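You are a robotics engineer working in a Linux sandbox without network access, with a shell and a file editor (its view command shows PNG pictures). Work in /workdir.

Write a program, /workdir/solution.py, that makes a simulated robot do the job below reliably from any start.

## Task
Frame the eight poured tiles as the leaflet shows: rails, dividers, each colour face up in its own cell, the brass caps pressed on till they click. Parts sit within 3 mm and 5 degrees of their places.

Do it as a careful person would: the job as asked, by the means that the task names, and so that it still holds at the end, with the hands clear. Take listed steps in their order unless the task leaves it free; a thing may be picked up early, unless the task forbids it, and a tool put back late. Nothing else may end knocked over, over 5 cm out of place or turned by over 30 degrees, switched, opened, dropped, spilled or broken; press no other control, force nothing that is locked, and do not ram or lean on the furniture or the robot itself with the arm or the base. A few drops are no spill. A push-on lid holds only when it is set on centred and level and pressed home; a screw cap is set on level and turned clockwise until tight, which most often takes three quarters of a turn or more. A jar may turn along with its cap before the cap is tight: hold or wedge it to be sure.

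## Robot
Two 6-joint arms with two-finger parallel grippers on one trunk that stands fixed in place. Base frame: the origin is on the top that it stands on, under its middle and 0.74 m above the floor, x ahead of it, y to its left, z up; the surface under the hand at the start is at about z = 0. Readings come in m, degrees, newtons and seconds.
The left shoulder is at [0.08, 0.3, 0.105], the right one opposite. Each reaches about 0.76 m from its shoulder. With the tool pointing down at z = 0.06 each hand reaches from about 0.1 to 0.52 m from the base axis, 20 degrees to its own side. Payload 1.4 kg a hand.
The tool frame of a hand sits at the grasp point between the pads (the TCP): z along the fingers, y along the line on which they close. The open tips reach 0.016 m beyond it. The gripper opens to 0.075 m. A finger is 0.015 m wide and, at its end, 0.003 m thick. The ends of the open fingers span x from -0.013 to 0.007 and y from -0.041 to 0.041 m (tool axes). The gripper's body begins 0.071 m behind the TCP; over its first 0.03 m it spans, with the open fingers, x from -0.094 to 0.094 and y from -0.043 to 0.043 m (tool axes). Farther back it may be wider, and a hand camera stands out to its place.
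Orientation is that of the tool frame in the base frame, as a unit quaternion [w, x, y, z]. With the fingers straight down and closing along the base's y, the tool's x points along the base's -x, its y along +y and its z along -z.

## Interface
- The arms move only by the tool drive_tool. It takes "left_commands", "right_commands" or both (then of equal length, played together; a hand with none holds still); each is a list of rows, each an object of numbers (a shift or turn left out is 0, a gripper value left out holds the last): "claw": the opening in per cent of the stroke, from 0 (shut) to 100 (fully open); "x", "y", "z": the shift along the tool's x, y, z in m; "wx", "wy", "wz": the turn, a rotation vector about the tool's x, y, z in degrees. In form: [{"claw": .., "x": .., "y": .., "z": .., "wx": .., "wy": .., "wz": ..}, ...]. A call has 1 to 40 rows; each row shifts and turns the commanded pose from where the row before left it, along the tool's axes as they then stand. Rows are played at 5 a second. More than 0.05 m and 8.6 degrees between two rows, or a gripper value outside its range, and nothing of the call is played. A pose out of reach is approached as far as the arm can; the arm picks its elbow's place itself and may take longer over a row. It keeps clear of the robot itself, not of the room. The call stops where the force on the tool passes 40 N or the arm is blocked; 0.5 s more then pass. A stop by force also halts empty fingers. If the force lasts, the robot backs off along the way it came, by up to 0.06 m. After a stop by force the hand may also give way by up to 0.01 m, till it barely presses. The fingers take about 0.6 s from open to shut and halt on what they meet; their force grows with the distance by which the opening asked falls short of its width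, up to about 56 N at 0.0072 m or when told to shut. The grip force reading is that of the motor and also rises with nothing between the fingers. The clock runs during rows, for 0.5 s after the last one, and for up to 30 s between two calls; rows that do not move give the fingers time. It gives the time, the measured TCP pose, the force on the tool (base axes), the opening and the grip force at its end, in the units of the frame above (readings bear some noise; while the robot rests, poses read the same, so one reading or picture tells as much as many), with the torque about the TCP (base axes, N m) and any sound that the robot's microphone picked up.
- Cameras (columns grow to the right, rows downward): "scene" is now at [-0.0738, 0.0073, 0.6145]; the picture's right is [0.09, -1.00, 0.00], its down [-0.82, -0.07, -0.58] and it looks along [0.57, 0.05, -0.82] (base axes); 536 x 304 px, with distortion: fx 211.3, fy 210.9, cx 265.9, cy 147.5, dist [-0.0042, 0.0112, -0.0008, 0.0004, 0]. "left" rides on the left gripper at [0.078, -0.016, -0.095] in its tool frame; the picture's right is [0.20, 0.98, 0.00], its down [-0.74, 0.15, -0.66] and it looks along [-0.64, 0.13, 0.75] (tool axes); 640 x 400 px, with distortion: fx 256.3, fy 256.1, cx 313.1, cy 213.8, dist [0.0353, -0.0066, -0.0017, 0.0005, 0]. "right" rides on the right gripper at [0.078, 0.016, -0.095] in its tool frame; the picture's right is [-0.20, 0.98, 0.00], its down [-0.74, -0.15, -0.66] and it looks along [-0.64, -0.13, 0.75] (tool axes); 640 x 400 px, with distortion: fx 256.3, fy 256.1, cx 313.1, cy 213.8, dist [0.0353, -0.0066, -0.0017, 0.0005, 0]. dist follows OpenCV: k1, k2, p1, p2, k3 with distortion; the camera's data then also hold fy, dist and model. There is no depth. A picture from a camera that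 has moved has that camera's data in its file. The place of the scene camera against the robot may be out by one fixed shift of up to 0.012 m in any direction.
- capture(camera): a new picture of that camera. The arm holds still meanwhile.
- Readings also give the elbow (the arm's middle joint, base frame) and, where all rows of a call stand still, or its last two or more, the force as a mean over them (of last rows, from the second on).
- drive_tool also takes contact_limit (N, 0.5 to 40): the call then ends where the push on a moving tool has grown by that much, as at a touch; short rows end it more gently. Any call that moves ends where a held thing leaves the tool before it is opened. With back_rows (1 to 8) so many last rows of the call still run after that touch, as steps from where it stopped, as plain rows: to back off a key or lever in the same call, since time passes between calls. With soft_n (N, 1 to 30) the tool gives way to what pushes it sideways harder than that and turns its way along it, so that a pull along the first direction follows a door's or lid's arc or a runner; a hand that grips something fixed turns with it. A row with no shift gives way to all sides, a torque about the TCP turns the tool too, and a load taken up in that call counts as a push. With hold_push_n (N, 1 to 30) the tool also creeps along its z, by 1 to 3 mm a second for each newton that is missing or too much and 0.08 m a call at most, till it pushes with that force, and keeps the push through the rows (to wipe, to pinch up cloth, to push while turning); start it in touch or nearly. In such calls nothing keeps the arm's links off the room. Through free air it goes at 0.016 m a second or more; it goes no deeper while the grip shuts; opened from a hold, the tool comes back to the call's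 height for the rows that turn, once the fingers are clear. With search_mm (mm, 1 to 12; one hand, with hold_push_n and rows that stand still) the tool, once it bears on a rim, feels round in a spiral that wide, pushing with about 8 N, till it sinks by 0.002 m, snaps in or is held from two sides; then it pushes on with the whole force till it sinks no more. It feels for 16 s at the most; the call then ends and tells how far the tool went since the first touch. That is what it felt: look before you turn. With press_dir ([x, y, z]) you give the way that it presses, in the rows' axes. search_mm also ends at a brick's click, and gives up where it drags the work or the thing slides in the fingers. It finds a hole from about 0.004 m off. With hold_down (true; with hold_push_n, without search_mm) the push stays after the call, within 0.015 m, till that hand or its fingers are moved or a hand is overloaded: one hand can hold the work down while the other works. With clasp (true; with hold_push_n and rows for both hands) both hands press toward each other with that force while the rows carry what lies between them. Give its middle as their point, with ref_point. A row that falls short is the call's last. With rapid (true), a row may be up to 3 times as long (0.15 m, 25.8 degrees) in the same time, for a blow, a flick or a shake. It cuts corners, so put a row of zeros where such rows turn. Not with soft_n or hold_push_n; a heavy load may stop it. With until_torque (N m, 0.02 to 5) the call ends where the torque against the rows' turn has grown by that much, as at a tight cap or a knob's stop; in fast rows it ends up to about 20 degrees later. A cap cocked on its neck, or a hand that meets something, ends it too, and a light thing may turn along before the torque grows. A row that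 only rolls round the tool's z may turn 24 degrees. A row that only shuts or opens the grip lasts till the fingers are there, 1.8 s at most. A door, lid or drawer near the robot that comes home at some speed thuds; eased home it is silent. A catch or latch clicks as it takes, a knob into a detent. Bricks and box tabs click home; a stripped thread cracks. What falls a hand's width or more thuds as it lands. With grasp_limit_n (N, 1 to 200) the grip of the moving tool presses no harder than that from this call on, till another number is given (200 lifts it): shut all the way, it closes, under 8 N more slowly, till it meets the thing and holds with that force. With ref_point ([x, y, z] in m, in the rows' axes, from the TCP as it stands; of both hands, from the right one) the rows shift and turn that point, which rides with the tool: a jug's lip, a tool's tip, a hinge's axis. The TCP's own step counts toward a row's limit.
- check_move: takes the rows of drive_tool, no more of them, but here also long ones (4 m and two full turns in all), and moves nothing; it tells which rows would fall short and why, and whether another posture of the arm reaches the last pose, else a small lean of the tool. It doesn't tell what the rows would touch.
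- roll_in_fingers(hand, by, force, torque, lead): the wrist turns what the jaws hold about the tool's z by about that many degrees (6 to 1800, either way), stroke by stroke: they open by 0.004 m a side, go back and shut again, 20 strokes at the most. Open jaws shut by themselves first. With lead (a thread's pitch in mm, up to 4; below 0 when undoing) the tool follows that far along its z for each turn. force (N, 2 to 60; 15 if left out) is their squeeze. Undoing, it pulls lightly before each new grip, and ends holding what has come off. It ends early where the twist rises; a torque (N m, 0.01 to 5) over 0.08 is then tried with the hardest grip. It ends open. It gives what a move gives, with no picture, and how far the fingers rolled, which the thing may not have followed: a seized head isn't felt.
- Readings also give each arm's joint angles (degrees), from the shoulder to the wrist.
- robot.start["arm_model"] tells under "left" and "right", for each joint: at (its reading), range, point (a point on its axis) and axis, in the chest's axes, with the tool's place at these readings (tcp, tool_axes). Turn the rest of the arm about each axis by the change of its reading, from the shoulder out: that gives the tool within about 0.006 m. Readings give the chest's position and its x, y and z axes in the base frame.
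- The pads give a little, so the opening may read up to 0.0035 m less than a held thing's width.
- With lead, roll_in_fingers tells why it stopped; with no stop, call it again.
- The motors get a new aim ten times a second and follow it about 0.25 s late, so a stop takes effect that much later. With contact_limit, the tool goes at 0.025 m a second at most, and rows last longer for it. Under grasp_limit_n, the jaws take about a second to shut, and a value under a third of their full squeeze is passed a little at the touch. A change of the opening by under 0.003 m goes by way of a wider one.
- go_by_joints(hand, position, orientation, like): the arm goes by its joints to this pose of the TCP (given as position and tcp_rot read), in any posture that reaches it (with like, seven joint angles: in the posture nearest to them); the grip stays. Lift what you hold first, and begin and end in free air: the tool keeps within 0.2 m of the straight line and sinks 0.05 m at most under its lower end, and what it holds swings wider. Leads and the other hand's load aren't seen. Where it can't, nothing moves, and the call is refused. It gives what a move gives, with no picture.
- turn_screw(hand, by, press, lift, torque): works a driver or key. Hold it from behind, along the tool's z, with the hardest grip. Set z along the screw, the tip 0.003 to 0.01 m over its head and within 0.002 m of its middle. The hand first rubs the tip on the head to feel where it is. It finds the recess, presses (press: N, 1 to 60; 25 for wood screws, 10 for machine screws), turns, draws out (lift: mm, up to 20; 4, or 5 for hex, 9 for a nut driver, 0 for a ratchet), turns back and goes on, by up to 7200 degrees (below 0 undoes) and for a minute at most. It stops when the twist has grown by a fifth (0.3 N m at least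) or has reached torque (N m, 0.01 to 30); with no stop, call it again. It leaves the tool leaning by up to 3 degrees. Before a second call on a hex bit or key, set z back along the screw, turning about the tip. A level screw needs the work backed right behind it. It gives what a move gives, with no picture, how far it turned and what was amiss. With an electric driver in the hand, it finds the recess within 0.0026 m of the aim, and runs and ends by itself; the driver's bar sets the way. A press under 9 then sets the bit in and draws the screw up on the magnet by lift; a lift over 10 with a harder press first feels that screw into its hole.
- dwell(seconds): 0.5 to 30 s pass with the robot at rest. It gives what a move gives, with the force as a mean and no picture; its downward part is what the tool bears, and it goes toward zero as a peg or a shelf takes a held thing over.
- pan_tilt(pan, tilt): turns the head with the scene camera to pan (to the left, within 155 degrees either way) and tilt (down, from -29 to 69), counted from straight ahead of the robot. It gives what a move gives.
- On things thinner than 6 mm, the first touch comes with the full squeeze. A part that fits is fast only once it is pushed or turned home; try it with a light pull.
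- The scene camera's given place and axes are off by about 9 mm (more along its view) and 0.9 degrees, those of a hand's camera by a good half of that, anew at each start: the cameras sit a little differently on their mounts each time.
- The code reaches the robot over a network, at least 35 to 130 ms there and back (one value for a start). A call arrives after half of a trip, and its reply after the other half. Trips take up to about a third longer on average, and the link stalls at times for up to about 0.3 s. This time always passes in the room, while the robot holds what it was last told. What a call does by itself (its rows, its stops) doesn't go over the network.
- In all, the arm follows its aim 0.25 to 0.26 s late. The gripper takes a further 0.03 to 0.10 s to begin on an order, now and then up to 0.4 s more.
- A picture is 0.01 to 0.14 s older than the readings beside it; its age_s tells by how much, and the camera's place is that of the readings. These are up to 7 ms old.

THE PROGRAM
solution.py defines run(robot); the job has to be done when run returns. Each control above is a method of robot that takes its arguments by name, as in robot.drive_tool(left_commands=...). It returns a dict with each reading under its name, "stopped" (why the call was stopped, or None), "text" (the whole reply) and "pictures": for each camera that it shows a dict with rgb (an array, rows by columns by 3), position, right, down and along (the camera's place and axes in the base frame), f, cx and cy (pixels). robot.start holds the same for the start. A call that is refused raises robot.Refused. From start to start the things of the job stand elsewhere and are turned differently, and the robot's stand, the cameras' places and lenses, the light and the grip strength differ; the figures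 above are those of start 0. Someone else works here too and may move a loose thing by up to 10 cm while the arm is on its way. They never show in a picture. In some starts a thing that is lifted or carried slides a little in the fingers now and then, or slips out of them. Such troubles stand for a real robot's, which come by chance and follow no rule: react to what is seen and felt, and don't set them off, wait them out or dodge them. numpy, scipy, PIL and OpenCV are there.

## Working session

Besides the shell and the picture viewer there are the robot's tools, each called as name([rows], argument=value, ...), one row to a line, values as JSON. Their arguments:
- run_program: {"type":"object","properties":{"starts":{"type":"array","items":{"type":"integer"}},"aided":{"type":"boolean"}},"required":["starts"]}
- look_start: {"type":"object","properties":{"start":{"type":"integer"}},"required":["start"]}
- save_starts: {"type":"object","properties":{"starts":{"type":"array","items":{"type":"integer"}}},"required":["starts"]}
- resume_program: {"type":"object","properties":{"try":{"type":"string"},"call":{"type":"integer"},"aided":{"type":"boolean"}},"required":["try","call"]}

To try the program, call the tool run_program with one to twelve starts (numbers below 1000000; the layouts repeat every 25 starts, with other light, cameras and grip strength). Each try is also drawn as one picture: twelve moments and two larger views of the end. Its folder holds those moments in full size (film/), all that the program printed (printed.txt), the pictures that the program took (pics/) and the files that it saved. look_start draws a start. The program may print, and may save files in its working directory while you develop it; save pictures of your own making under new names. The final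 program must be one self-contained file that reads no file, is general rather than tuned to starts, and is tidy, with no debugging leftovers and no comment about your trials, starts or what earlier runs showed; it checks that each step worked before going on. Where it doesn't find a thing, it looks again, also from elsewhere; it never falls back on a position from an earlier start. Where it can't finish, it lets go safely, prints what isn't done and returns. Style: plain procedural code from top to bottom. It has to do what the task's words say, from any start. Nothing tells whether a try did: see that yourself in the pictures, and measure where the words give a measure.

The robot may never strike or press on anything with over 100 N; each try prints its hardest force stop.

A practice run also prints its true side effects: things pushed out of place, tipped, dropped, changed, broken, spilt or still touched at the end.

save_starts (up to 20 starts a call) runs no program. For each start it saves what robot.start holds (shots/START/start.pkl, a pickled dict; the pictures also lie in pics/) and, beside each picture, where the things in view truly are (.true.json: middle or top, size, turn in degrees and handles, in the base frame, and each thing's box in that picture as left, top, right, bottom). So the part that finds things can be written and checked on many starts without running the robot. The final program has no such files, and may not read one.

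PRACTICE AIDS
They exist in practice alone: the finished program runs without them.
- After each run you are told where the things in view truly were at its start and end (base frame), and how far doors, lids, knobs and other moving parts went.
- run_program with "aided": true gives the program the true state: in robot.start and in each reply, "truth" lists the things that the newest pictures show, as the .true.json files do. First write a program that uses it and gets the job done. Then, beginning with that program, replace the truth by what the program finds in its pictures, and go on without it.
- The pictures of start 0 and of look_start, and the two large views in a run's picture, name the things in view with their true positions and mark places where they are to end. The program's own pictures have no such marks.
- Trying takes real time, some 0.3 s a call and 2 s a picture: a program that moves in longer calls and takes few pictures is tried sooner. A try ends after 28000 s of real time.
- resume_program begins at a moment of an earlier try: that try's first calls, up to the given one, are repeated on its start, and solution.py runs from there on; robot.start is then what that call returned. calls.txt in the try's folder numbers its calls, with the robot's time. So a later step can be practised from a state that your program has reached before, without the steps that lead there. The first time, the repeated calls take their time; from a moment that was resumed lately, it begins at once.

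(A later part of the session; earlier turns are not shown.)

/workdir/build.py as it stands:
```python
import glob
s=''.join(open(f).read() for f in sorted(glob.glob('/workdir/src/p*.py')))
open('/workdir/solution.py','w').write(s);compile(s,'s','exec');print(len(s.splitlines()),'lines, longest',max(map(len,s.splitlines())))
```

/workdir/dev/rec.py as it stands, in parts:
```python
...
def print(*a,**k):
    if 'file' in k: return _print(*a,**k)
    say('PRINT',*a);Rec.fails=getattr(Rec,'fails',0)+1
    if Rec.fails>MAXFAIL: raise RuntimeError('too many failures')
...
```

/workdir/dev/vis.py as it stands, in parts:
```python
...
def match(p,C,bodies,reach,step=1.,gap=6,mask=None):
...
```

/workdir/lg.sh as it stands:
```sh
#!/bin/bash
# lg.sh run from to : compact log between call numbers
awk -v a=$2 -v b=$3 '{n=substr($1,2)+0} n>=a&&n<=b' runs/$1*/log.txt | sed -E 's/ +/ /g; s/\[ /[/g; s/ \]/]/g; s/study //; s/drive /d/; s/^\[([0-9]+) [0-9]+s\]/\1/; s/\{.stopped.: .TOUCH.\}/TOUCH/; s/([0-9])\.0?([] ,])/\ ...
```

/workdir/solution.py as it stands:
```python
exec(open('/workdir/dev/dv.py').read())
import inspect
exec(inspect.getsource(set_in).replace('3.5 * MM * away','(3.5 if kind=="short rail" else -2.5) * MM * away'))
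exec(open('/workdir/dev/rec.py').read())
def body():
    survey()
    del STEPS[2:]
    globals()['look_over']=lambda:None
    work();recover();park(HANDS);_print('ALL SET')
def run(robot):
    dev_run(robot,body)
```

```bash
cd /workdir; python3 build.py; for r in 240 265 235 260 242 267; do echo == $r; grep -E "PRINT|plan|WIGGLE|SITS|PUT|REFIT" runs/037_start$r/log.txt | cut -c1-130 | awk '/WIGGLE/{w=w" "$NF;next}{if(w)print "   wiggles",w;w="";print}' ; done
```

```text
2290 lines, longest 131
== 240
[28 58s] plan long rail [ 208. -105.] r c0.3 p15 h-70 
[52 84s] SITS True 286 1.0 0.99 0.94 [-0.1  0.3 -0.  -0.  -0.2  0.2] true z 19 t0
[52 84s] plan long rail [ 500. -179.] r c0.3 p15 h-70 
[76 111s] SITS True 254 1.0 0.98 0.96 [ 0.4  0.5 -0.   0.  -0.1  0. ] true z 19 t0
[76 111s] plan short rail [ 209. -368.] r c1.5 p-5 h1 
   wiggles  3.0 3.0 6.0
[114 166s] SITS True 145 0.91 0.85 0.7 [ 0.4  0.5  0.1  0.1 -0.   0.2] true z 19 t0
[114 166s] plan short rail [ 397. -536.] rR c5.1 p10 r-10 h-15 [ 164. -554.    6.]
[125 179s] PUT short rail 1 [ 164. -554.    6.]
[131 190s] plan short rail [ 164. -554.] r c0.3 p15 h-15 
[157 218s] SITS True 160 0.99 0.97 0.9 [ 0.1 -0.2  0.  -0.   0.   0.2] true z 19 t0
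== 265
[28 57s] plan long rail [ 209. -106.] r c0.3 p15 h-70 
[52 85s] SITS True 251 0.99 0.98 0.89 [-0.  -0.4  0.  -0.  -0.1  0.1] true z 19 t0
[52 85s] plan long rail [ 500. -183.] r c0.3 p15 h-70 
[77 111s] SITS True 250 0.99 0.97 0.97 [ 0.3  0.6  0.   0.  -0.1  0. ] true z 19 t0
[77 111s] plan short rail [ 207. -369.] r c1.9 p-5 h1 
   wiggles  3.0 6.0
[109 154s] SITS True 107 0.93 0.88 0.64 [ 0.6 -0.3 -0.   0.   0.   0.1] true z 19 t0
[109 154s] plan short rail [ 393. -538.] rR c5.4 p10 r-10 h66 [ 375. -492.    6.]
[120 166s] PUT short rail 1 [ 375. -492.    6.]
[126 174s] plan short rail [ 376. -494.] r c0.4 p20 h-16 
   wiggles  6.0
[155 208s] SITS True 136 0.99 0.98 0.92 [ 0.6 -0.3  0.  -0.1 -0.  -0. ] true z 19 t0
== 235
[28 59s] plan long rail [ 239. -132.] r c0.3 p15 h-70 
[52 87s] SITS True 266 0.98 0.95 0.97 [-0.5 -0.4  0.  -0.  -0.1  0. ] true z 19 t0
[52 87s] plan long rail [503. -79.] r c0.3 p15 h-70 
   wiggles  3.0
[80 120s] SITS True 255 0.98 0.97 0.89 [ 0.2  0.3 -0.  -0.  -0.1 -0. ] true z 19 t0
[80 120s] plan short rail [ 275. -322.] r c1.0 p5 h14 
[93 135s] REFIT short rail 0.77 0.77 [0. 0. 0. 0. 0. 0.]
   wiggles  3.0 6.0
[114 170s] SITS True 120 0.97 0.95 0.83 [-0.2  0.2  0.   0.1  0.  -0.2] true z 19 t0
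[114 170s] plan short rail [ 135. -186.] r c1.9 p-10 h2 
[139 200s] SITS True 93 0.99 0.96 0.93 [ 0.1 -0.4 -0.   0.   0.  -0.1] true z 19 t0
== 260
[28 58s] plan long rail [ 246. -133.] r c0.3 p15 h-70 
   wiggles  3.0
[58 94s] SITS True 261 0.98 0.96 0.87 [ 0.3  0.2  0.   0.  -0.1 -0.1] true z 19 t0
[58 94s] plan long rail [510. -80.] r c0.3 p15 h-70 
[84 121s] SITS True 267 0.98 0.97 0.89 [ 0.3  0.2  0.   0.  -0.1 -0. ] true z 19 t0
[84 121s] plan short rail [ 281. -323.] r c1.0 p5 h14 
[97 136s] REFIT short rail 0.79 0.79 [0. 0. 0. 0. 0. 0.]
[108 150s] SITS True 110 0.98 0.96 0.86 [ 0.3 -0.   0.   0.   0.  -0.1] true z 19 t0
[108 150s] plan short rail [ 142. -187.] r c1.9 p-10 h2 
[132 178s] SITS True 94 1.0 0.98 0.95 [-0.1 -0.2 -0.   0.   0.  -0. ] true z 19 t0
== 242
[28 57s] plan long rail [220.  13.] r c0.3 p15 h-70 
   wiggles  3.0
[56 89s] SITS True 221 0.99 0.96 0.86 [ 0.   0.1  0.  -0.  -0.1  0. ] true z 19 t0
[56 89s] plan long rail [510.  12.] r c1.5 p30 h-72 
[80 115s] SITS True 247 0.97 0.96 0.81 [ 0.2  0.3  0.  -0.  -0.  -0. ] true z 19 t0
[80 115s] plan short rail [ 122. -133.] l c0.6 p15 h15 
[84 131s] PRINT Trying again: the short rail is not where it was
[93 157s] plan short rail [184. -64.] l c0.6 p15 h15 
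   wiggles  3.0 3.0 3.2 6.4
[149 246s] REFIT short rail 0.65 0.97 [ 0.1  1.2  5.  -9.3  3.  -1.2]
[149 246s] SITS False 156 0.97 0.95 0.95 [-0.3  0.9  5.  -9.3  3.  -1. ] true z 22 t10
[149 246s] PRINT Trying again: the short rail does not sit right
[149 246s] plan short rail [360. 166.] l c0.3 p15 h15 
   wiggles  6.0 6.2 3.4 6.4 6.6 6.8
[231 368s] SITS True 92 0.99 0.96 0.94 [-0.7  1.1 -0.  -0.  -0.  -0.1] true z 19 t0
[231 368s] plan short rail [ 276. -188.] r c0.6 p15 h-15 
   wiggles  3.0 3.0 3.2 3.4 3.4 6.4 3.6 3.8
[319 495s] SITS True 105 0.98 0.95 0.85 [ 0.2  0.2  0.   0.  -0.   0.3] true z 19 t0
== 267
[38 83s] plan long rail [236.  -1.] r c0.3 p15 h-70 
[62 113s] SITS True 211 0.99 0.97 0.91 [ 0.2  0.4  0.  -0.  -0.2  0. ] true z 19 t0
[62 113s] plan long rail [526.   3.] r c1.5 p30 h-72 
   wiggles  3.0
[93 151s] SITS True 193 0.99 0.98 0.92 [-0.3 -0.5 -0.1  0.  -0.1 -0.1] true z 19 t0
[93 151s] plan short rail [ 141. -149.] l c0.6 p15 h15 
[106 175s] REFIT short rail 0.5 0.85 [ 5.2  0.5 13.2  0.8 13.1 -1.1]
[119 193s] REFIT short rail 0.58 0.96 [-0.3  1.5  3.9 -6.1 -0.2 -0.6]
[119 193s] SITS False 114 0.96 0.91 0.85 [-0.1  0.6  3.9 -6.1 -0.2 -0.6] true z 22 t9
[119 193s] PRINT Trying again: the short rail does not sit right
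[119 193s] plan short rail [373. 153.] l c0.3 p15 h15 
[144 218s] SITS True 81 1.0 0.97 0.9 [ 0.1  0.6 -0.  -0.  -0.  -0. ] true z 19 t0
[144 218s] plan short rail [ 296. -201.] r c0.6 p15 h-15 
   wiggles  6.0
[174 264s] REFIT short rail 0.6 0.94 [-0.4 -1.2  3.2  8.3  1.4  0.6]
[174 264s] SITS False 122 0.94 0.92 0.77 [-0.5 -0.1  3.3  8.2  1.5  0. ] true z 22 t9
[174 264s] PRINT Trying again: the short rail does not sit right
[174 264s] plan short rail [ 375. -113.] r c0.3 p15 h-15 
   wiggles  6.0
[203 302s] SITS True 100 0.98 0.95 0.91 [ 0.6 -0.1  0.   0.   0.  -0. ] true z 19 t0
```

```bash
cd /workdir; ./lg.sh 037_start242 100 320 150 | sed 's/true //; s/held //' | awk '/ d[lr] /{ if ($5==20) print; next}{print}' | cut -c1-130; ./lg.sh 037_start267 104 119 150;  ./lg.sh 037_start267 158 174 150
```

```text
100 l 0.92 cam 1.5 
103 pinch [-14 0.3 18.1] op [0.0208, 0.0753]
105 l 0.97 cam 1 175:0.95:0.97 slid [-0.5 -0 -0.6] 
107 l 0.96 cam 1.1 176:0.90:0.99 slid [-0 0.1 0] off [1 -1.1 26.1 0.3 0.3 -0.1] z 46 t1 
109 l 0.95 cam 0.4 174:0.87:0.94 slid [0 0.1 0] off [-1.2 0.2 16.7 0 -0 -0.1] z 36 t0 
112 l 0.93 cam 0.3 175:0.78:0.91 slid [0.1 0.2 0.3] off [0.1 0.3 11.3 -0.1 0.1 -0] z 31 t0 
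112 WIGGLE 3.0
113 dl 21 3.3 20 F [-1.8, -0.1, 4.5] op 0.0208 
116 l 0.95 cam 0.6 170:0.76:0.89 slid [-0.1 0.6 2.1] off [0.5 0.3 8.7 -0 2 -0.2] z 28 t3 
116 WIGGLE 3.0
117 dl 24 4.5 20 F [1.8, 0.2, 9.2] op 0.0208 
120 l 0.94 cam 0.3 169:0.76:0.90 slid [-0.1 0.4 1.7] off [0.9 -0.3 8.8 0.6 1.6 -0.2] z 29 t3 
123 l 0.95 cam 0.1 170:0.76:0.89 slid [0.2 -0 0.2] off [-0.6 -0.4 16.5 -0.2 0.9 0] z 36 t2 
126 l 0.95 cam 0.3 165:0.73:0.87 slid [0.2 0.3 0.9] off [0.6 0.2 9.8 -0 1.1 0] z 30 t2 
126 WIGGLE 3.2
127 dl 24 3.9 20 F [1.3, -0.5, 7.4] op 0.0211 
130 l 0.95 cam 0.1 159:0.67:0.78 slid [0.2 0.2 1.8] off [1.5 -0.4 8.4 0.2 2 -0.1] z 28 t2 
135 l 0.96 cam 0.5 162:0.76:0.86 slid [0.1 -0.2 0] off [-1.1 -1 17.4 -0.2 0.3 0.2] z 37 t1 
138 l 0.98 cam 0.2 136:0.80:0.89 slid [0 0 0.5] off [1 0.3 4.8 0.2 0.1 0.1] z 25 t1 
138 WIGGLE 6.4
139 dl 40 4.9 20 F [0.5, 0.1, 8.3] op 0.0211 
140 dl 2 4.5 20 F [1.8, 1.2, 7.1] op 0.0211 
143 l 0.98 cam 0.3 124:0.81:0.82 slid [0.2 0.3 2.1] off [1.2 -0.2 2.6 -0.1 1.8 -0.2] z 22 t3 
149 l 0.91 cam 0.6 
149 l 0.95 cam 0.1 
149 REFIT short rail 0.65 0.97 [0.1 1.2 5 -9.3 3 -1.2]
149 SITS False 156 0.97 0.95 0.95 [-0.3 0.9 5 -9.3 3 -1] z 22 t10
149 PRINT Trying again: the short rail does not sit right
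149 === BRING short rail [0 133]
149 plan short rail [360 166] l c0.3 p15 h15 
152 l 0.92 cam 0.9 
155 l 0.94 cam 0.3 
158 pinch [-13.8 -0.7 17.8] op [0.021, 0.0753]
160 l 0.95 cam 0.8 176:0.84:0.92 slid [-0.2 0.5 -0.5] 
162 l 0.95 cam 0.5 178:0.80:0.97 slid [-0.1 0.2 -0.2] off [0.8 -1.5 28.5 -0.3 -0.2 -0.1] z 47 t1 
164 l 0.96 cam 0.3 176:0.87:0.88 slid [-0.1 0.2 -0] off [-0.5 0.3 17.2 0.1 0.1 -0] z 36 t1 
168 l 0.96 cam 0.4 164:0.88:0.95 slid [-0.1 0.5 1] off [0.3 0.4 3.8 0 1.1 0] z 23 t2 
168 WIGGLE 6.0
169 dl 40 5 20 F [-0.1, -0.1, 9.5] op 0.0207 
170 dl 1 2.2 20 F [1, -1.4, 9.7] op 0.0207 
173 l 0.95 cam 0.3 156:0.88:0.92 slid [-0.1 0.6 2.1] off [0.9 0.1 2.9 0.4 1.7 0] z 22 t2 
176 l 0.91 cam 0.3 171:0.80:0.90 slid [0 0.1 0.1] off [0.3 -0.2 16.5 -0.1 0.7 0.3] z 36 t1 
179 l 0.97 cam 0.3 157:0.85:0.95 slid [0.2 0.4 1.4] off [0.5 0.2 3.2 0.3 1.5 0.2] z 23 t2 
179 WIGGLE 6.2
180 dl 40 6.5 20 F [1.9, -0.1, 8.2] op 0.0207 
181 dl 3 5.8 20 F [-0.9, 3, 5.7] op 0.0207 
184 l 0.97 cam 0.3 138:0.84:0.87 slid [0 0.3 1.9] off [1.6 -0.2 2.9 -0.3 1.5 -0] z 22 t2 
187 l 0.91 cam 0.2 162:0.71:0.83 slid [-0.1 -0.2 -0.1] off [-1 -1.1 17.2 -0.1 0.5 0.3] z 36 t1 
190 l 0.94 cam 0.2 159:0.70:0.87 slid [0.2 0.1 0.7] off [0.4 -1.5 11.9 -0 0.7 0.5] z 31 t2 
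190 WIGGLE 3.4
191 dl 24 3.7 20 F [-1.8, 1, 3.8] op 0.0207 
195 l 0.96 cam 0.3 128:0.72:0.86 slid [-0 0.6 2.9] off [1.4 0 5 0.4 2.5 -0.1] z 24 t4 
195 WIGGLE 6.4
196 dl 40 7.1 20 F [-2.8, 2.5, 4.9] op 0.0207 
197 dl 8 5.7 20 F [2.2, 0.2, 5.6] op 0.0207 
200 l 0.96 cam 0.3 108:0.77:0.93 slid [0.3 0.1 1.5] off [0.9 -0.4 3.7 0.1 1.4 -0] z 23 t3 
205 l 0.96 cam 0.4 130:0.81:0.80 slid [0.4 -0.1 0.5] off [-1.5 -0.8 16.7 -0.2 0.7 0.1] z 36 t1 
208 l 0.96 cam 0.2 108:0.73:0.91 slid [0 -0 0.9] off [0.6 -0.2 4.8 -0 0.8 0.1] z 24 t2 
208 WIGGLE 6.6
209 dl 40 7.7 20 F [1.8, 1, 5.7] op 0.0207 
210 dl 4 6.4 20 F [-2.3, 1.2, 7.6] op 0.0207 
213 l 0.97 cam 0.2 92:0.80:0.84 slid [0.3 0.2 1.9] off [0.7 -0.4 3.7 0.4 1.7 -0.2] z 23 t3 
217 l 0.97 cam 0.2 113:0.85:0.85 slid [0.5 0.1 0.5] off [-2.1 0 15.7 -0.1 1 0.2] z 35 t1 
220 l 0.90 cam 0.4 90:0.79:0.86 slid [-0.2 -0 0.9] off [0.3 -0.4 4.9 -0.4 0.8 0.1] z 24 t2 
220 WIGGLE 6.8
221 dl 40 7.9 20 F [3.5, -1.1, -0.9] op 0.0207 
222 dl 6 6.6 20 F [-3.8, 2.6, -0.9] op 0.0207 
225 l 0.89 cam 0.8 82:0.78:0.89 slid [0 -0.4 -0.1] off [1.2 0.4 1.4 0.5 -0.2 0.1] z 20 t1 
231 l 0.97 cam 0.9 
231 SITS True 92 0.99 0.96 0.94 [-0.7 1.1 -0 -0 -0 -0.1] z 19 t0
231 === BRING short rail [0 -133]
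231 plan short rail [276 -188] r c0.6 p15 h-15 
235 r 0.92 cam 1.3 
238 r 0.96 cam 0.4 
241 pinch [-13.8 1.3 17.7] op [0.0748, 0.0208]
243 r 0.98 cam 0.1 176:0.79:0.81 slid [-2.2 0.4 1.5] 
245 r 0.96 cam 1.5 175:0.70:0.72 slid [0.3 0.4 0.7] off [0.4 -2.1 29 -0.4 0.9 -0.6] z 42 t7 
249 r 0.96 cam 0.7 173:0.79:0.77 slid [0.2 0.4 0.3] off [2.2 0.6 15.6 -0.2 -0.1 0.1] z 29 t6 
252 r 0.96 cam 0.3 163:0.74:0.74 slid [0.3 0.5 0.1] off [2.1 0.7 12.7 -0.4 0.1 -0.1] z 27 t5 
252 WIGGLE 3.0
253 dr 22 4.4 20 F [-0.5, -0.6, 6.4] op 0.0205 
256 r 0.96 cam 0.2 173:0.73:0.72 slid [0.2 0.8 1] off [2.3 0.3 10.9 0.2 0.3 -0] z 26 t5 
256 WIGGLE 3.0
257 dr 22 4.6 20 F [-2, -1.7, 7.5] op 0.0205 
260 r 0.96 cam 0.2 175:0.73:0.77 slid [0.3 0.8 1.5] off [2.3 0.4 10.3 -0.3 1 -0.2] z 26 t5 
265 r 0.97 cam 1 176:0.82:0.91 slid [0.4 0.7 0.7] off [1.7 -0.2 16 -0.2 0.3 -0.1] z 33 t4 
268 r 0.94 cam 0.2 175:0.76:0.79 slid [0.4 0.6 1.2] off [1.9 -0.4 9.9 -0.2 1.1 -0.4] z 27 t4 
268 WIGGLE 3.2
269 dr 24 4.8 20 F [-2.4, -2.8, 8.2] op 0.0205 
272 r 0.96 cam 0.2 164:0.73:0.74 slid [0.3 0.8 2.9] off [2 -0.2 9.2 -0.2 2.3 -0.2] z 27 t5 
277 r 0.96 cam 0.5 166:0.74:0.83 slid [0.4 0.4 0.6] off [1.1 0.1 16.8 -0.2 -0 -0.1] z 34 t2 
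280 r 0.95 cam 0.6 154:0.76:0.78 slid [0.4 0.3 0.6] off [1.4 -0.6 10.7 -0.3 0.3 -0.3] z 29 t2 
280 WIGGLE 3.4
281 dr 24 4.1 20 F [1.9, 0.4, 7.8] op 0.0205 
284 r 0.96 cam 0.5 112:0.80:0.94 slid [0.3 0.8 3.6] off [2.1 -0 7.9 -0.2 3.2 -0.4] z 26 t5 
284 WIGGLE 3.4
285 dr 31 5.8 20 F [-1.3, -3, 10.6] op 0.0205 
288 r 0.84 cam 1 95:0.64:0.85 slid [0.1 0 1.7] off [3.5 -0.6 4.7 -0 0.8 -0.2] z 23 t3 
288 WIGGLE 6.4
289 dr 40 10.8 20 F [2.5, -1, 7.2] op 0.0205 
290 dr 5 6.2 20 F [-2.1, -3.4, 7.7] op 0.0205 
293 r 0.88 cam 0.6 77:0.69:0.84 slid [0.8 0.5 2] off [2.7 -0.3 3.9 -0.2 1 -0.3] z 22 t2 
296 r 0.96 cam 0.3 106:0.84:0.96 slid [0.9 0.5 0.9] off [-2.2 0.6 15.7 0.1 1.1 -0] z 35 t2 
299 r 0.86 cam 0.7 105:0.84:0.91 slid [0.2 0.2 0.4] off [2.1 2.2 14 0.2 -0 -0.3] z 33 t1 
299 WIGGLE 3.6
300 dr 26 5 20 F [1.5, 2.1, 6] op 0.0205 
303 r 0.87 cam 0.6 103:0.85:0.91 slid [0.2 0.2 0.9] off [4.9 2.8 13.7 0.5 -0.2 0.2] z 33 t1 
306 r 0.88 cam 0.5 103:0.90:0.91 slid [-0 -0 0] off [-3.3 -1.3 16.5 -0 0.5 0.2] z 36 t1 
309 r 0.87 cam 0.6 103:0.92:0.95 slid [0.1 0 0.2] off [-2.7 -0.1 14.1 0.1 0.2 0.1] z 34 t1 ['long rail:112:0.49']
309 WIGGLE 3.8
310 dr 26 4.6 20 F [-1.8, -0.2, -0.7] op 0.0205 
313 r 0.92 cam 0.6 58:0.84:0.91 slid [0.2 -0.2 0] off [1.3 -0.7 -0.3 -0.1 -0.2 -0] z 19 t1 
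319 r 0.99 cam 0.7 
319 SITS True 105 0.98 0.95 0.85 [0.2 0.2 0 0 -0 0.3] z 19 t0
320 real 709.8193476200104
104 dl 2 0 200 F [0.3, -1, 2.2] op 0.0209 
104 pinch [-14.2 0.6 18.2] op [0.0209, 0.0748]
106 l 0.97 cam 0.9 held 194:0.50:0.42 slid [-0.5 0 0.8] 
106 l 0.97 cam 0.1 held 180:0.85:0.72 slid [0.1 0.2 0.1] 
106 REFIT short rail 0.5 0.85 [5.2 0.5 13.2 0.8 13.1 -1.1]
108 l 0.97 cam 3.4 held 180:0.91:0.85 slid [0.2 -0 0.2] off [-2.9 1.1 25 0.3 0.4 -0] true z 45 t1 
110 l 0.95 cam 0.2 held 179:0.84:0.81 slid [0.1 -0 0.1] off [-0.2 0.3 17.9 -0.1 0 0.1] true z 38 t1 
111 dl 8 20.5 6 F [-1.8, 0.1, 0.7] op 0.0206 TOUCH
112 dl 2 4.8 6 F [0.9, -1.7, 3.1] op 0.0206 TOUCH
113 l 0.94 cam 0.7 held 134:0.89:0.85 slid [-0.4 -0.5 -2.3] off [1.5 0.4 2.2 -0.1 -2.7 0.2] true z 22 t3 
115 dl 2 0 200 F [-0.4, 1, -0.1] op 0.0335 
117 dl 2 0 200 F [-0.7, -0.4, 0.3] op 0.075 
119 l 0.90 cam 2.1 
119 l 0.96 cam 0.1 
119 REFIT short rail 0.58 0.96 [-0.3 1.5 3.9 -6.1 -0.2 -0.6]
119 SITS False 114 0.96 0.91 0.85 [-0.1 0.6 3.9 -6.1 -0.2 -0.6] true z 22 t9
119 PRINT Trying again: the short rail does not sit right
119 === BRING short rail [0 133]
119 plan short rail [373 153] l c0.3 p15 h15 
158 r 0.95 cam 0.7 held 198:0.91:0.84 slid [-0 -0 -0.1] off [2 -0.5 30.2 0 -0.4 0.3] true z 49 t1 
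160 r 0.93 cam 0.4 held 196:0.86:0.82 slid [0 0 0] off [-0.4 -0.8 16.9 -0.4 0.3 -0.3] true z 36 t1 
161 dr 8 19.8 6 F [0.2, -0.8, 1.4] op 0.0209 TOUCH
162 dr 3 7.8 6 F [-2.1, -0.6, -0.1] op 0.0209 TOUCH
163 r 0.97 cam 1 held 180:0.93:0.89 slid [0.1 0.4 1.1] off [0.1 -0.6 4 -0.4 1.1 -0.2] true z 24 t1 
163 WIGGLE 6.0
164 dr 40 7.1 20 F [-2.7, -2.3, 3.9] op 0.0209 
165 dr 3 6 20 F [1.4, -1, 7.6] op 0.0209 
166 dr 3 4.1 6 F [-1.7, -0.7, 2.2] op 0.0209 TOUCH
167 dr 3 5.5 6 F [-1, -0.9, -1.1] op 0.0209 TOUCH
168 r 0.98 cam 0.4 held 175:0.94:0.91 slid [0.1 0.5 1.8] off [0.9 -0.6 2.3 0.1 2 -0.1] true z 22 t3 
170 dr 2 0 200 F [2, 1.5, 1.2] op 0.0331 
172 dr 2 0 200 F [0.1, -0.2, -1.2] op 0.0746 
174 r 0.87 cam 0.6 
174 r 0.94 cam 0.1 
174 REFIT short rail 0.6 0.94 [-0.4 -1.2 3.2 8.3 1.4 0.6]
174 SITS False 122 0.94 0.92 0.77 [-0.5 -0.1 3.3 8.2 1.5 0] true z 22 t9
174 PRINT Trying again: the short rail does not sit right
174 === BRING short rail [0 -133]
174 plan short rail [375 -113] r c0.3 p15 h-15 
```

```bash
cd /workdir; cat > dev/wstat.py <<'E'
import sys,glob,re,collections,numpy as np
W=collections.defaultdict(list);N=collections.defaultdict(list)
for f in sorted(sum([glob.glob('/workdir/runs/'+r+'*/log.txt') for r in sys.argv[1:]],[])):
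    z=None;pend=None;n0=None;w=0
    for l in open(f):
        m=re.match(r'\[(\d+) ',l)
        if not m: continue
        if 'BRING' in l:
            k=l.split('BRING ')[1].split(' [')[0];k=k if ' ' in k or k=='cap' else 'tile'
        if ' pinch ' in l: n0=int(m[1])
        if 'SITS' in l and n0: N[k].append(int(m[1])-n0);n0=None
        if 'WIGGLE' in l or 'EASE' in l: pend=z;tag=k+(' ease' if 'EASE' in l else '')
        if ' off [' in l:
            z=float(l.split(' off [')[1].split(']')[0].split()[2])
            if pend is not None: W[tag].append((pend,z));pend=None
for k,v in W.items():
    v=np.array(v);print(k,len(v),'sank>3: %.2f'%(v[:,0]-v[:,1]>3).mean(),'in: %.2f'%(v[:,1]<(4.5 if k=='cap' else 2)).mean())
for k,v in N.items(): print(k,len(v),'calls',np.percentile(v,[50,75,90,97,100]))
E
python3 dev/wstat.py 02[2-5] 034; echo; python3 dev/wstat.py 037
```

```text
long rail 19 sank>3: 0.53 in: 0.32
short rail 174 sank>3: 0.18 in: 0.07
short divider 66 sank>3: 0.53 in: 0.36
cap 8 sank>3: 0.75 in: 0.75
tile 3 sank>3: 0.67 in: 0.67
long divider 5 sank>3: 1.00 in: 0.80
long rail 31 calls [16.  18.5 29.  34.9 70. ]
short rail 29 calls [20.   50.   69.6  94.32 96.  ]
cap 55 calls [14.  15.  17.  21.9 29. ]
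long divider 13 calls [20.   22.   28.   30.56 32.  ]
short divider 43 calls [19.   27.5  41.6  52.22 54.  ]
tile 100 calls [13.  14.  20.1 34.3 47. ]

long rail 4 sank>3: 1.00 in: 0.75
short rail 28 sank>3: 0.39 in: 0.25
long rail 12 calls [15.   19.   20.8  21.67 22.  ]
short rail 15 calls [20.  27.  62.2 75.9 78. ]
```

```bash
cd /workdir; ls; ls src dev; wc -l src/*; du -sh /workdir
```

```text
__pycache__
a.txt
b.txt
build.py
cal1.py
cal2.py
cal3.py
cal4.py
cal5.py
cal6.py
cal7.py
crop.py
dev
exam_show.py
exam_show2.py
exam_test.py
flip_test.py
judge.py
lay.py
lg.sh
mont.py
pics
plan_test.py
runs
shots
show.py
solution.py
src
start0
t.py
t2.py
t3.py
t4.py
t5.py
t6.py
dev:
D.pkl
D2.pkl
__pycache__
ba.py
base_long.txt
base_short.txt
built_029.py
built_035.py
c0.pkl
c25.pkl
c50.pkl
c75.pkl
cal_rail.py
d0.pkl
d25.pkl
d50.pkl
d75.pkl
dv.py
ed.py
exp.py
exp_cap.py
exp_drop.py
exp_flip.py
exp_mix.py
exp_roll.py
fing.pkl
geo.py
kin.py
loader.py
loader_prov.py
loader_rails.py
raw.py
rec.py
replay.py
replay_show.py
src_022
src_026
src_029
src_034
src_035
vis.py
wstat.py

src:
p1_math.py
p2_shapes.py
p3_filter.py
p4_find.py
p5_move.py
p6_survey.py
p7_plan.py
p8_skills.py
p9_run.py
   200 src/p1_math.py
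   328 src/p2_shapes.py
   319 src/p3_filter.py
   271 src/p4_find.py
   247 src/p5_move.py
   221 src/p6_survey.py
   236 src/p7_plan.py
   349 src/p8_skills.py
   119 src/p9_run.py
  2290 total
3.8G	/workdir
```

```bash
cd /workdir; cat src/p8_skills.py
```

```text
# ---------------------------------------------------------------- picking

def corners_of(kind):
    return HALF[kind] * [(x, y, -1) for x in (-1, 1) for y in (-1, 1)]


def is_seen(thing):
    return thing["samples"] >= 4 and thing["agreement"] > 0.4 and thing["ends"] > 0.3


def is_gripped(hand, kind):
    narrowest = HALF["cap"][2] if kind == "cap" + STANCES[1] else HALF[kind][1]
    return 2 * narrowest - 3.5 * MM < opening_of(hand) < 2 * HALF[kind][1] + 2.5 * MM


def slant_of(thing, frame):
    """How far the tool at this pose is turned from lying square on a bar."""
    return np.arcsin(min(abs(frame[:3, 1] @ thing["pose"][:3, 0]), 0.8)) if is_bar(thing["kind"]) else 0.0


def working_opening(thing, frame):
    """How far the fingers may open around a thing with the tool at this pose."""
    narrow = least_opening(thing["kind"], slant_of(thing, frame))
    balls = hand_balls(narrow)
    near = (distance_to(obstacles(thing)[2:], apply(frame, balls[:, :3])) - balls[:, 3]).min()
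    return narrow + 2 * np.clip((near - FINGER_GAP) / 2, 0, 3 * MM)


def lower(hand, goal, pace, force):
    """Lowers the tool to a pose, or till it touches. Friction may pass for a touch, so it goes on while it sinks."""
    for attempt in range(4):
        height = tool_pose(hand)[2, 3]
        glide(hand, goal, pace, contact_limit=force)
        if tool_pose(hand)[2, 3] < goal[2, 3] + 1.5 * MM or attempt and tool_pose(hand)[2, 3] > height - MM:
            return


def go_over(thing, plan):
    goal = thing["pose"] @ plan["grasp"]
    set_claw(plan["hand"], least_opening(thing["kind"], slant_of(thing, goal)) + 0.017)
    travel(plan["hand"], above(plan["hand"], goal, 0.05))
    loosen(thing["slot"], spread((1, 1, 0), (0, 0, 1)))
    take_stock(look(plan["hand"]))


def approach(thing, place, away=None):
    """Goes over a thing with a plan that still fits after a close look, and gives that plan; None if there is none."""
    hands = HANDS
    for _ in range(4):
        plan, before = choose_plan(thing, place, hands, away), thing["pose"]
        if np.isinf(plan["cost"]) and hands != HANDS:
            plan = choose_plan(thing, place, HANDS, away)
        if np.isinf(plan["cost"]):
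            hands = HANDS
            peer_at(before[:3, 3])
        else:
            hands = (plan["hand"],)
            go_over(thing, plan)
            if not is_seen(thing):
                thing["state"] = "lost"
            elif thing["state"] == "loose" and is_near(before, thing["pose"], 4, 4):
                return plan
        if thing["state"] == "lost":
            raise Failed(f"the {thing['kind']} is not where it was")
    return None


def pinched(kind, frame):
    """A thing's pose in the tool's frame once the fingers have squared it up between them."""
    across = max((frame @ twins(kind))[:, :3, 1], key=lambda axis: abs(axis[1]))
    axis = np.cross(across * np.sign(across[1]), Y) * (upright(kind) != "cap" or kind == "cap")
    pivot = apply(frame, apply(inverse(frame), TIPS) * X * is_bar(kind))[0]
    spin = turn(axis / np.sinc(np.arcsin(np.linalg.norm(axis)) / np.pi))
    return pose(pivot * (1, 0, 1), spin) @ shifted(frame, -pivot)


def grip(thing, plan):
    """Goes down from over a thing and shuts the fingers on it."""
    hand, kind = plan["hand"], thing["kind"]
    lift = HALF[kind][2] - apply(plan["grasp"], FINGER_BALLS[:2, :3])[:, 2].min() + 6 * MM
    set_claw(hand, working_opening(thing, thing["pose"] @ plan["grasp"]))
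    follow(hand, [above(hand, thing["pose"] @ pose(Z * lift) @ plan["grasp"], 0)], 0.5)
    look(hand)
    if not is_seen(thing):
        thing["state"] = "lost"
        raise Failed(f"the {kind} is not under the fingers")
    goal, thing["touched"] = thing["pose"] @ plan["grasp"], True
    glide(hand, true_chain(world[hand], above(hand, thing["pose"] @ pose(Z * (lift - 3 * MM)) @ plan["grasp"], 0))[0])
    lower(hand, goal, 0.1, 12)
    if not is_near(tool_pose(hand), goal, (4, 4, 3), 3):
        raise Failed(f"the fingers did not get down around the {kind}")
    frame, slant = inverse(tool_pose(hand)) @ thing["pose"], slant_of(thing, goal)
    set_claw(hand, 0)
    if not is_gripped(hand, kind):
        thing["state"] = "lost"
        raise Failed(f"the fingers missed the {kind}")
    thing.update(state=hand, pose=pinched(kind, frame), as_gripped=frame, gripped_at=goal, usual=0.75, asides=0, finds=[])
    forget(thing["slot"], spread(0.05, 0.05))
    loosen_grip(thing, spread((0.6 + 4 * slant, 0.3, 0.5), (0.5, 0.6, 0.5)))


def check_load(hand):
    """Looks how the held thing sits in the fingers, since it may have slid. The fingers hide most of a cap."""
    thing = held_by(hand)
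    if not is_gripped(hand, thing["kind"]):
        raise Failed(f"the {thing['kind']} slipped out")
    is_cap = upright(thing["kind"]) == "cap"
    along, down = (0.2, 0.2) if is_cap else (0.6, 0.2) if is_bar(thing["kind"]) else (0.6, 0.6)
    loosen_grip(thing, spread((along, 0.05, down), (0.05, 0.6, 0.05)))
    view = look(hand)
    if not is_cap:
        if thing["agreement"] < max(thing["usual"] - 0.2, 0.55) or not is_seen(thing):
            refit(view, thing, grip_doubt(thing, spread((4, 0.6, 3), (1, 7, 1))))
        thing["usual"] = thing["agreement"]
        if thing["agreement"] < 0.35:
            raise Failed(f"the {thing['kind']} is not seen in the fingers")


# ---------------------------------------------------------------- setting down

def let_go(hand):
    thing = held_by(hand)
    thing.update(pose=pose_of(thing), state="loose")
    set_claw(hand, working_opening(thing, tool_pose(hand)))
    rise(hand, 0.04)


def draw_back(hand):
    """Draws the open fingers out lengthwise; nearly level if they lean so far that a thing may lie on the lower one."""
    tool = tool_pose(hand)
    glide(hand, shifted(tool, -0.02 * tool[:3, 2] * (1, 1, 0.2 if abs(tool[2, 1]) > 0.6 else 1)), 0.1)


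def put_down(hand, spot_pose, path):
    """Takes the tool along a path that ends with the held thing on a free spot. A tumbled thing is then sought anew."""
    thing = held_by(hand)
    thing["moves"] += 1
    travel(hand, above(hand, path[0], 0.025))
    look(hand)
    for number, frame in enumerate(path[:-1]):
        glide(hand, frame, contact_limit=25)
        if number == 0:
            set_claw(hand, 0, 10)
    lower(hand, shifted(path[-1], -7 * MM * Z), 0.1, 7)
    if thing["kind"] in PARTS:
        let_go(hand)
        lay(thing, flat_pose(*thing["pose"][:2, 3], spot_pose[2, 3], yaw_of(thing["pose"])), 3, 3)
    else:
        thing.update(pose=spot_pose, state="lost")
        set_claw(hand, max(opening_of(hand), 2 * HALF[thing["kind"]][1] - MM) + 4.5 * MM)
        draw_back(hand)
        rise(hand, 0.04)


def set_aside(hand):
    """Lays the held thing on the nearest free spot, or else back where it was. It is looked at anew afterwards."""
    thing = held_by(hand)
    goals = (free_spots(thing)[:, None] @ twins(thing["kind"])).reshape(-1, 4, 4) @ inverse(thing["pose"])
    costs = strain(hand, goals, least_opening(thing["kind"]), 0.012, obstacles(thing))
    costs += 10 * np.linalg.norm(goals[:, :3, 3] - tool_pose(hand)[:3, 3], axis=1)
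    thing["asides"] += 1
    goal = goals[costs.argmin()] if np.isfinite(costs).any() and thing["asides"] % 2 else thing["gripped_at"]
    put_down(hand, resting_pose(thing["kind"], goal @ thing["pose"]), goal[None])
    thing["state"] = "lost"


def target_of(thing, place):
    """Where a thing belongs. The parts that it has to fit between count as they really sit."""
    goal = world["board"]["pose"] @ place
    shifts, weights = np.zeros(3), np.full(3, 1e-6)
    for other in standing(thing)[2:]:
        touching = distance_to([other], apply(goal, np.vstack([spine(thing["kind"]), HALF[thing["kind"]] * (X, -X, Y, -Y)])))
        if other["state"] == "set" and other["kind"] not in TILES + ("cap",) and touching.min() < 4 * MM:
            own = inverse(world["board"]["pose"] @ other["place"])
            error = apply(other["pose"] @ own, goal[None, :3, 3])[0] - goal[:3, 3]
            binds = np.abs(other["pose"][:3, 1]) + 4 * (thing["kind"] == "short divider" and other["kind"] == "long divider")
            shifts, weights = shifts + error * binds, weights + binds
    if thing["kind"].endswith("rail") or thing["kind"] == "cap":
        return goal
    return shifted(goal, shifts / weights * (1, 1, 0))


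def miss_of(thing, frame):
    """How far the lower corners of a thing are from those of a pose."""
    return apply(pose_of(thing), corners_of(thing["kind"])) - apply(frame, corners_of(thing["kind"]))


def tool_for(thing, place, shift):
    """The tool's pose at which the held thing is this far from its place."""
    return shifted(target_of(thing, place), shift) @ inverse(thing["pose"])


def sink(thing, place, goal):
    """Lowers the tool toward a pose, and gives the heights of the held thing's corners over its seat."""
    lower(thing["state"], goal, 0.06, 6)
    jolt_board()
    loosen_grip(thing, spread((0.3, 0, 0.3), (0, 1.5, 0)))
    check_load(thing["state"])
    return miss_of(thing, target_of(thing, place))[:, 2]


def over_seat(thing, place, depth):
    """The pose straight below the tool at which the held thing would be this far under its seat."""
    return shifted(tool_pose(thing["state"]), -Z * (miss_of(thing, target_of(thing, place))[:, 2].mean() + depth))


def wiggle(thing, place, size):
    """Rubs the held thing round its place in growing circles, bearing down lightly, so that it finds the way in."""
    hand, shares = thing["state"], np.linspace(0, 1, 37)
    middle = tool_for(thing, place, Z * miss_of(thing, target_of(thing, place))[:, 2].mean())
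    circles = size * (0.45 + 0.55 * shares) * np.exp(2j * np.pi * (3 * shares + world["random"].random()))
    shifts = np.c_[circles.real, circles.imag, -(1.5 + 2 * shares) * MM]
    trace(hand, shifted(middle, np.vstack([shifts, shifts[-1] * Z])), 0.05, contact_limit=20)


def press(thing, place):
    """Presses a cap down, harder each time. Tells whether it has clicked or is seen to be home."""
    clicks = world["clicks"]
    for force in (14, 20, 28):
        glide(thing["state"], over_seat(thing, place, 0.02), 0.05, contact_limit=force)
        if world["clicks"] > clicks:
            return True
    return (np.abs(pose_of(thing) - target_of(thing, place))[:3, 3] < np.array([2.5, 2.5, 0.8]) * MM).all()


def hover(thing, place, shift):
    """Brings the held thing this far from its place. The joints' friction may leave it short, so it tries again."""
    hand = thing["state"]
    for _ in range(3):
        glide(hand, tool_for(thing, place, shift))
        if is_near(tool_pose(hand), tool_for(thing, place, shift), (1.2, 1.2, 2.5), 1):
            break
    check_load(hand)


def is_in(kind, heights, attempt):
    """Whether the heights of a held thing's corners over its seat tell that it has gone in."""
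    return max(heights.mean(), heights.max() - 3.5 * MM) < (4.5 if kind == "cap" else 2.5 + 0.15 * attempt) * MM


def off_line(place):
    """How far the long divider is from the board's middle line where a short one is to cross it."""
    crossing = (world["board"]["pose"] @ place)[None, :3, 3]
    return abs(apply(inverse(world["long divider"]["pose"]), crossing)[0, 1])


def check_turn(thing, place):
    """Fails if the held thing has turned so far in the fingers that the hand has no room to set it in its place."""
    if not is_near(thing["pose"], thing["as_gripped"], 50, 10) and np.isinf(strain(
            thing["state"], tool_for(thing, place, 2 * MM * Z)[None], least_opening(thing["kind"]), 0, obstacles(thing))):
        raise Failed(f"the {thing['kind']} has turned in the fingers")


def insert(thing, place):
    """Lowers the held thing into its place. Where it catches, it is rubbed about, or lifted and aimed anew."""
    hand, kind, clicks = thing["state"], thing["kind"], world["clicks"]
    entry, bias = (ENTRY[kind] + 3) * MM, np.zeros(3)
    check_turn(thing, place)
    travel(hand, above(hand, tool_for(thing, place, bias), entry + 0.011))
    check_load(hand)
    for attempt in range(8):
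        check_turn(thing, place)
        hover(thing, place, bias + Z * entry)
        heights, last = sink(thing, place, tool_for(thing, place, bias - 3 * MM * Z)), np.inf
        bias -= 0.5 * np.clip(miss_of(thing, target_of(thing, place)).mean(0), -3 * MM, 3 * MM) * (1, 1, 0)
        # Rubbing shoves the loose dividers about, so a tile is aimed anew a few times first.
        while not is_in(kind, heights, attempt) and heights.mean() < last - 1.5 * MM and (attempt > 3 or kind not in TILES):
            last = heights.mean()
            on_pegs = kind == "short rail" and heights.max() < 9 * MM
            wiggle(thing, place, (3 + 3 * on_pegs + 0.2 * attempt) * MM)
            heights = sink(thing, place, over_seat(thing, place, 3 * MM))
        if world["clicks"] > clicks and kind == "cap":
            return
        if is_in(kind, heights, attempt) and (kind != "cap" or press(thing, place)):
            return
        rise(hand, max(entry - heights.min(), 2 * MM), 0.15)
        if kind == "short divider" and off_line(place) > 1.4 * MM:
            raise Failed("the long divider has shifted")
    world[hand]["awkward"].append(tool_pose(hand))
    raise Failed(f"the {kind} does not go in")


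def off_centre(thing, place):
    """How far a tile is from the middle of its play, or the long divider's notches are from the middle line."""
    frame = inverse(world["board"]["pose"] @ place) @ pose_of(thing)
    if thing["kind"] in TILES:
        return np.linalg.norm(frame[:2, 3])
    return np.abs(apply(frame, np.outer((-0.064, 0.064), X))[:, 1]).max()


def centre(thing, place):
    """Nudges the held thing to the middle of its play."""
    for attempt in range(20):
        if off_centre(thing, place) < ((1.2 if thing["kind"] in TILES else 0.4) + 0.02 * attempt) * MM:
            return
        glide(thing["state"], shifted(world["board"]["pose"] @ place, Z * MM) @ inverse(thing["pose"]))
        jolt_board()
        check_load(thing["state"])


def adjust(thing):
    """Takes hold of a part in the frame and centres it without lifting it out."""
    place = thing["place"]
    plan = make_plan(thing, place)
    if np.isfinite(plan["cost"]):
        go_over(thing, plan)
        grip(thing, plan)
        try:
            check_load(plan["hand"])
            centre(thing, place)
        finally:
            let_go(plan["hand"])
            sits_well(plan["hand"], thing, place)


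def set_in(thing, plan):
    """Sets the held thing in its place. A rail is pushed outward on its pegs, to leave room for the dividers."""
    hand, place, kind = plan["hand"], plan["place"], thing["kind"]
    insert(thing, place)
    if kind.endswith("rail"):
        away = world["board"]["pose"][:3, :3] @ np.sign(place[:3, 3] * (1, 1, 0))
        glide(hand, shifted(tool_pose(hand), 3.5 * MM * away))
        jolt_board()
    if kind == "long divider":
        centre(thing, place)
    let_go(hand)
    if not sits_well(hand, thing, place):
        raise Failed(f"the {kind} does not sit right")


def sits_well(hand, thing, place):
    """Looks whether a thing lies in its place, and notes it as set if so. A bar is looked at from the side."""
    tie(thing, place, world["board"], spread((0.7, 0.7, 0.2), (0.2, 0.1, 0.03 / HALF[thing["kind"]][0])))
    thing["place"] = place
    set_claw(hand, STROKE)
    if HALF[thing["kind"]][0] > 0.05:
        joints = view_over(hand, thing["pose"][:3, 3], 0.11, np.outer((1, -1), thing["pose"][:3, 1]))
        if joints is not None:
            travel(hand, joints)
    view = take_stock(look(hand))
    if thing["kind"] != "cap":
        if not is_seen(thing) or thing["worse half"] < 0.6:
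            refit(view, thing, np.diag(spread(3, (3, 0.3 / HALF[thing["kind"]][0], 2)) ** 2), 4 * MM)
        misses = np.abs(miss_of(thing, world["board"]["pose"] @ place))
        if not is_seen(thing) or misses[:, 2].max() > 2.5 * MM or misses.mean(0).max() > 2.8 * MM:
            thing["state"] = "loose"
    return thing["state"] == "set"
```

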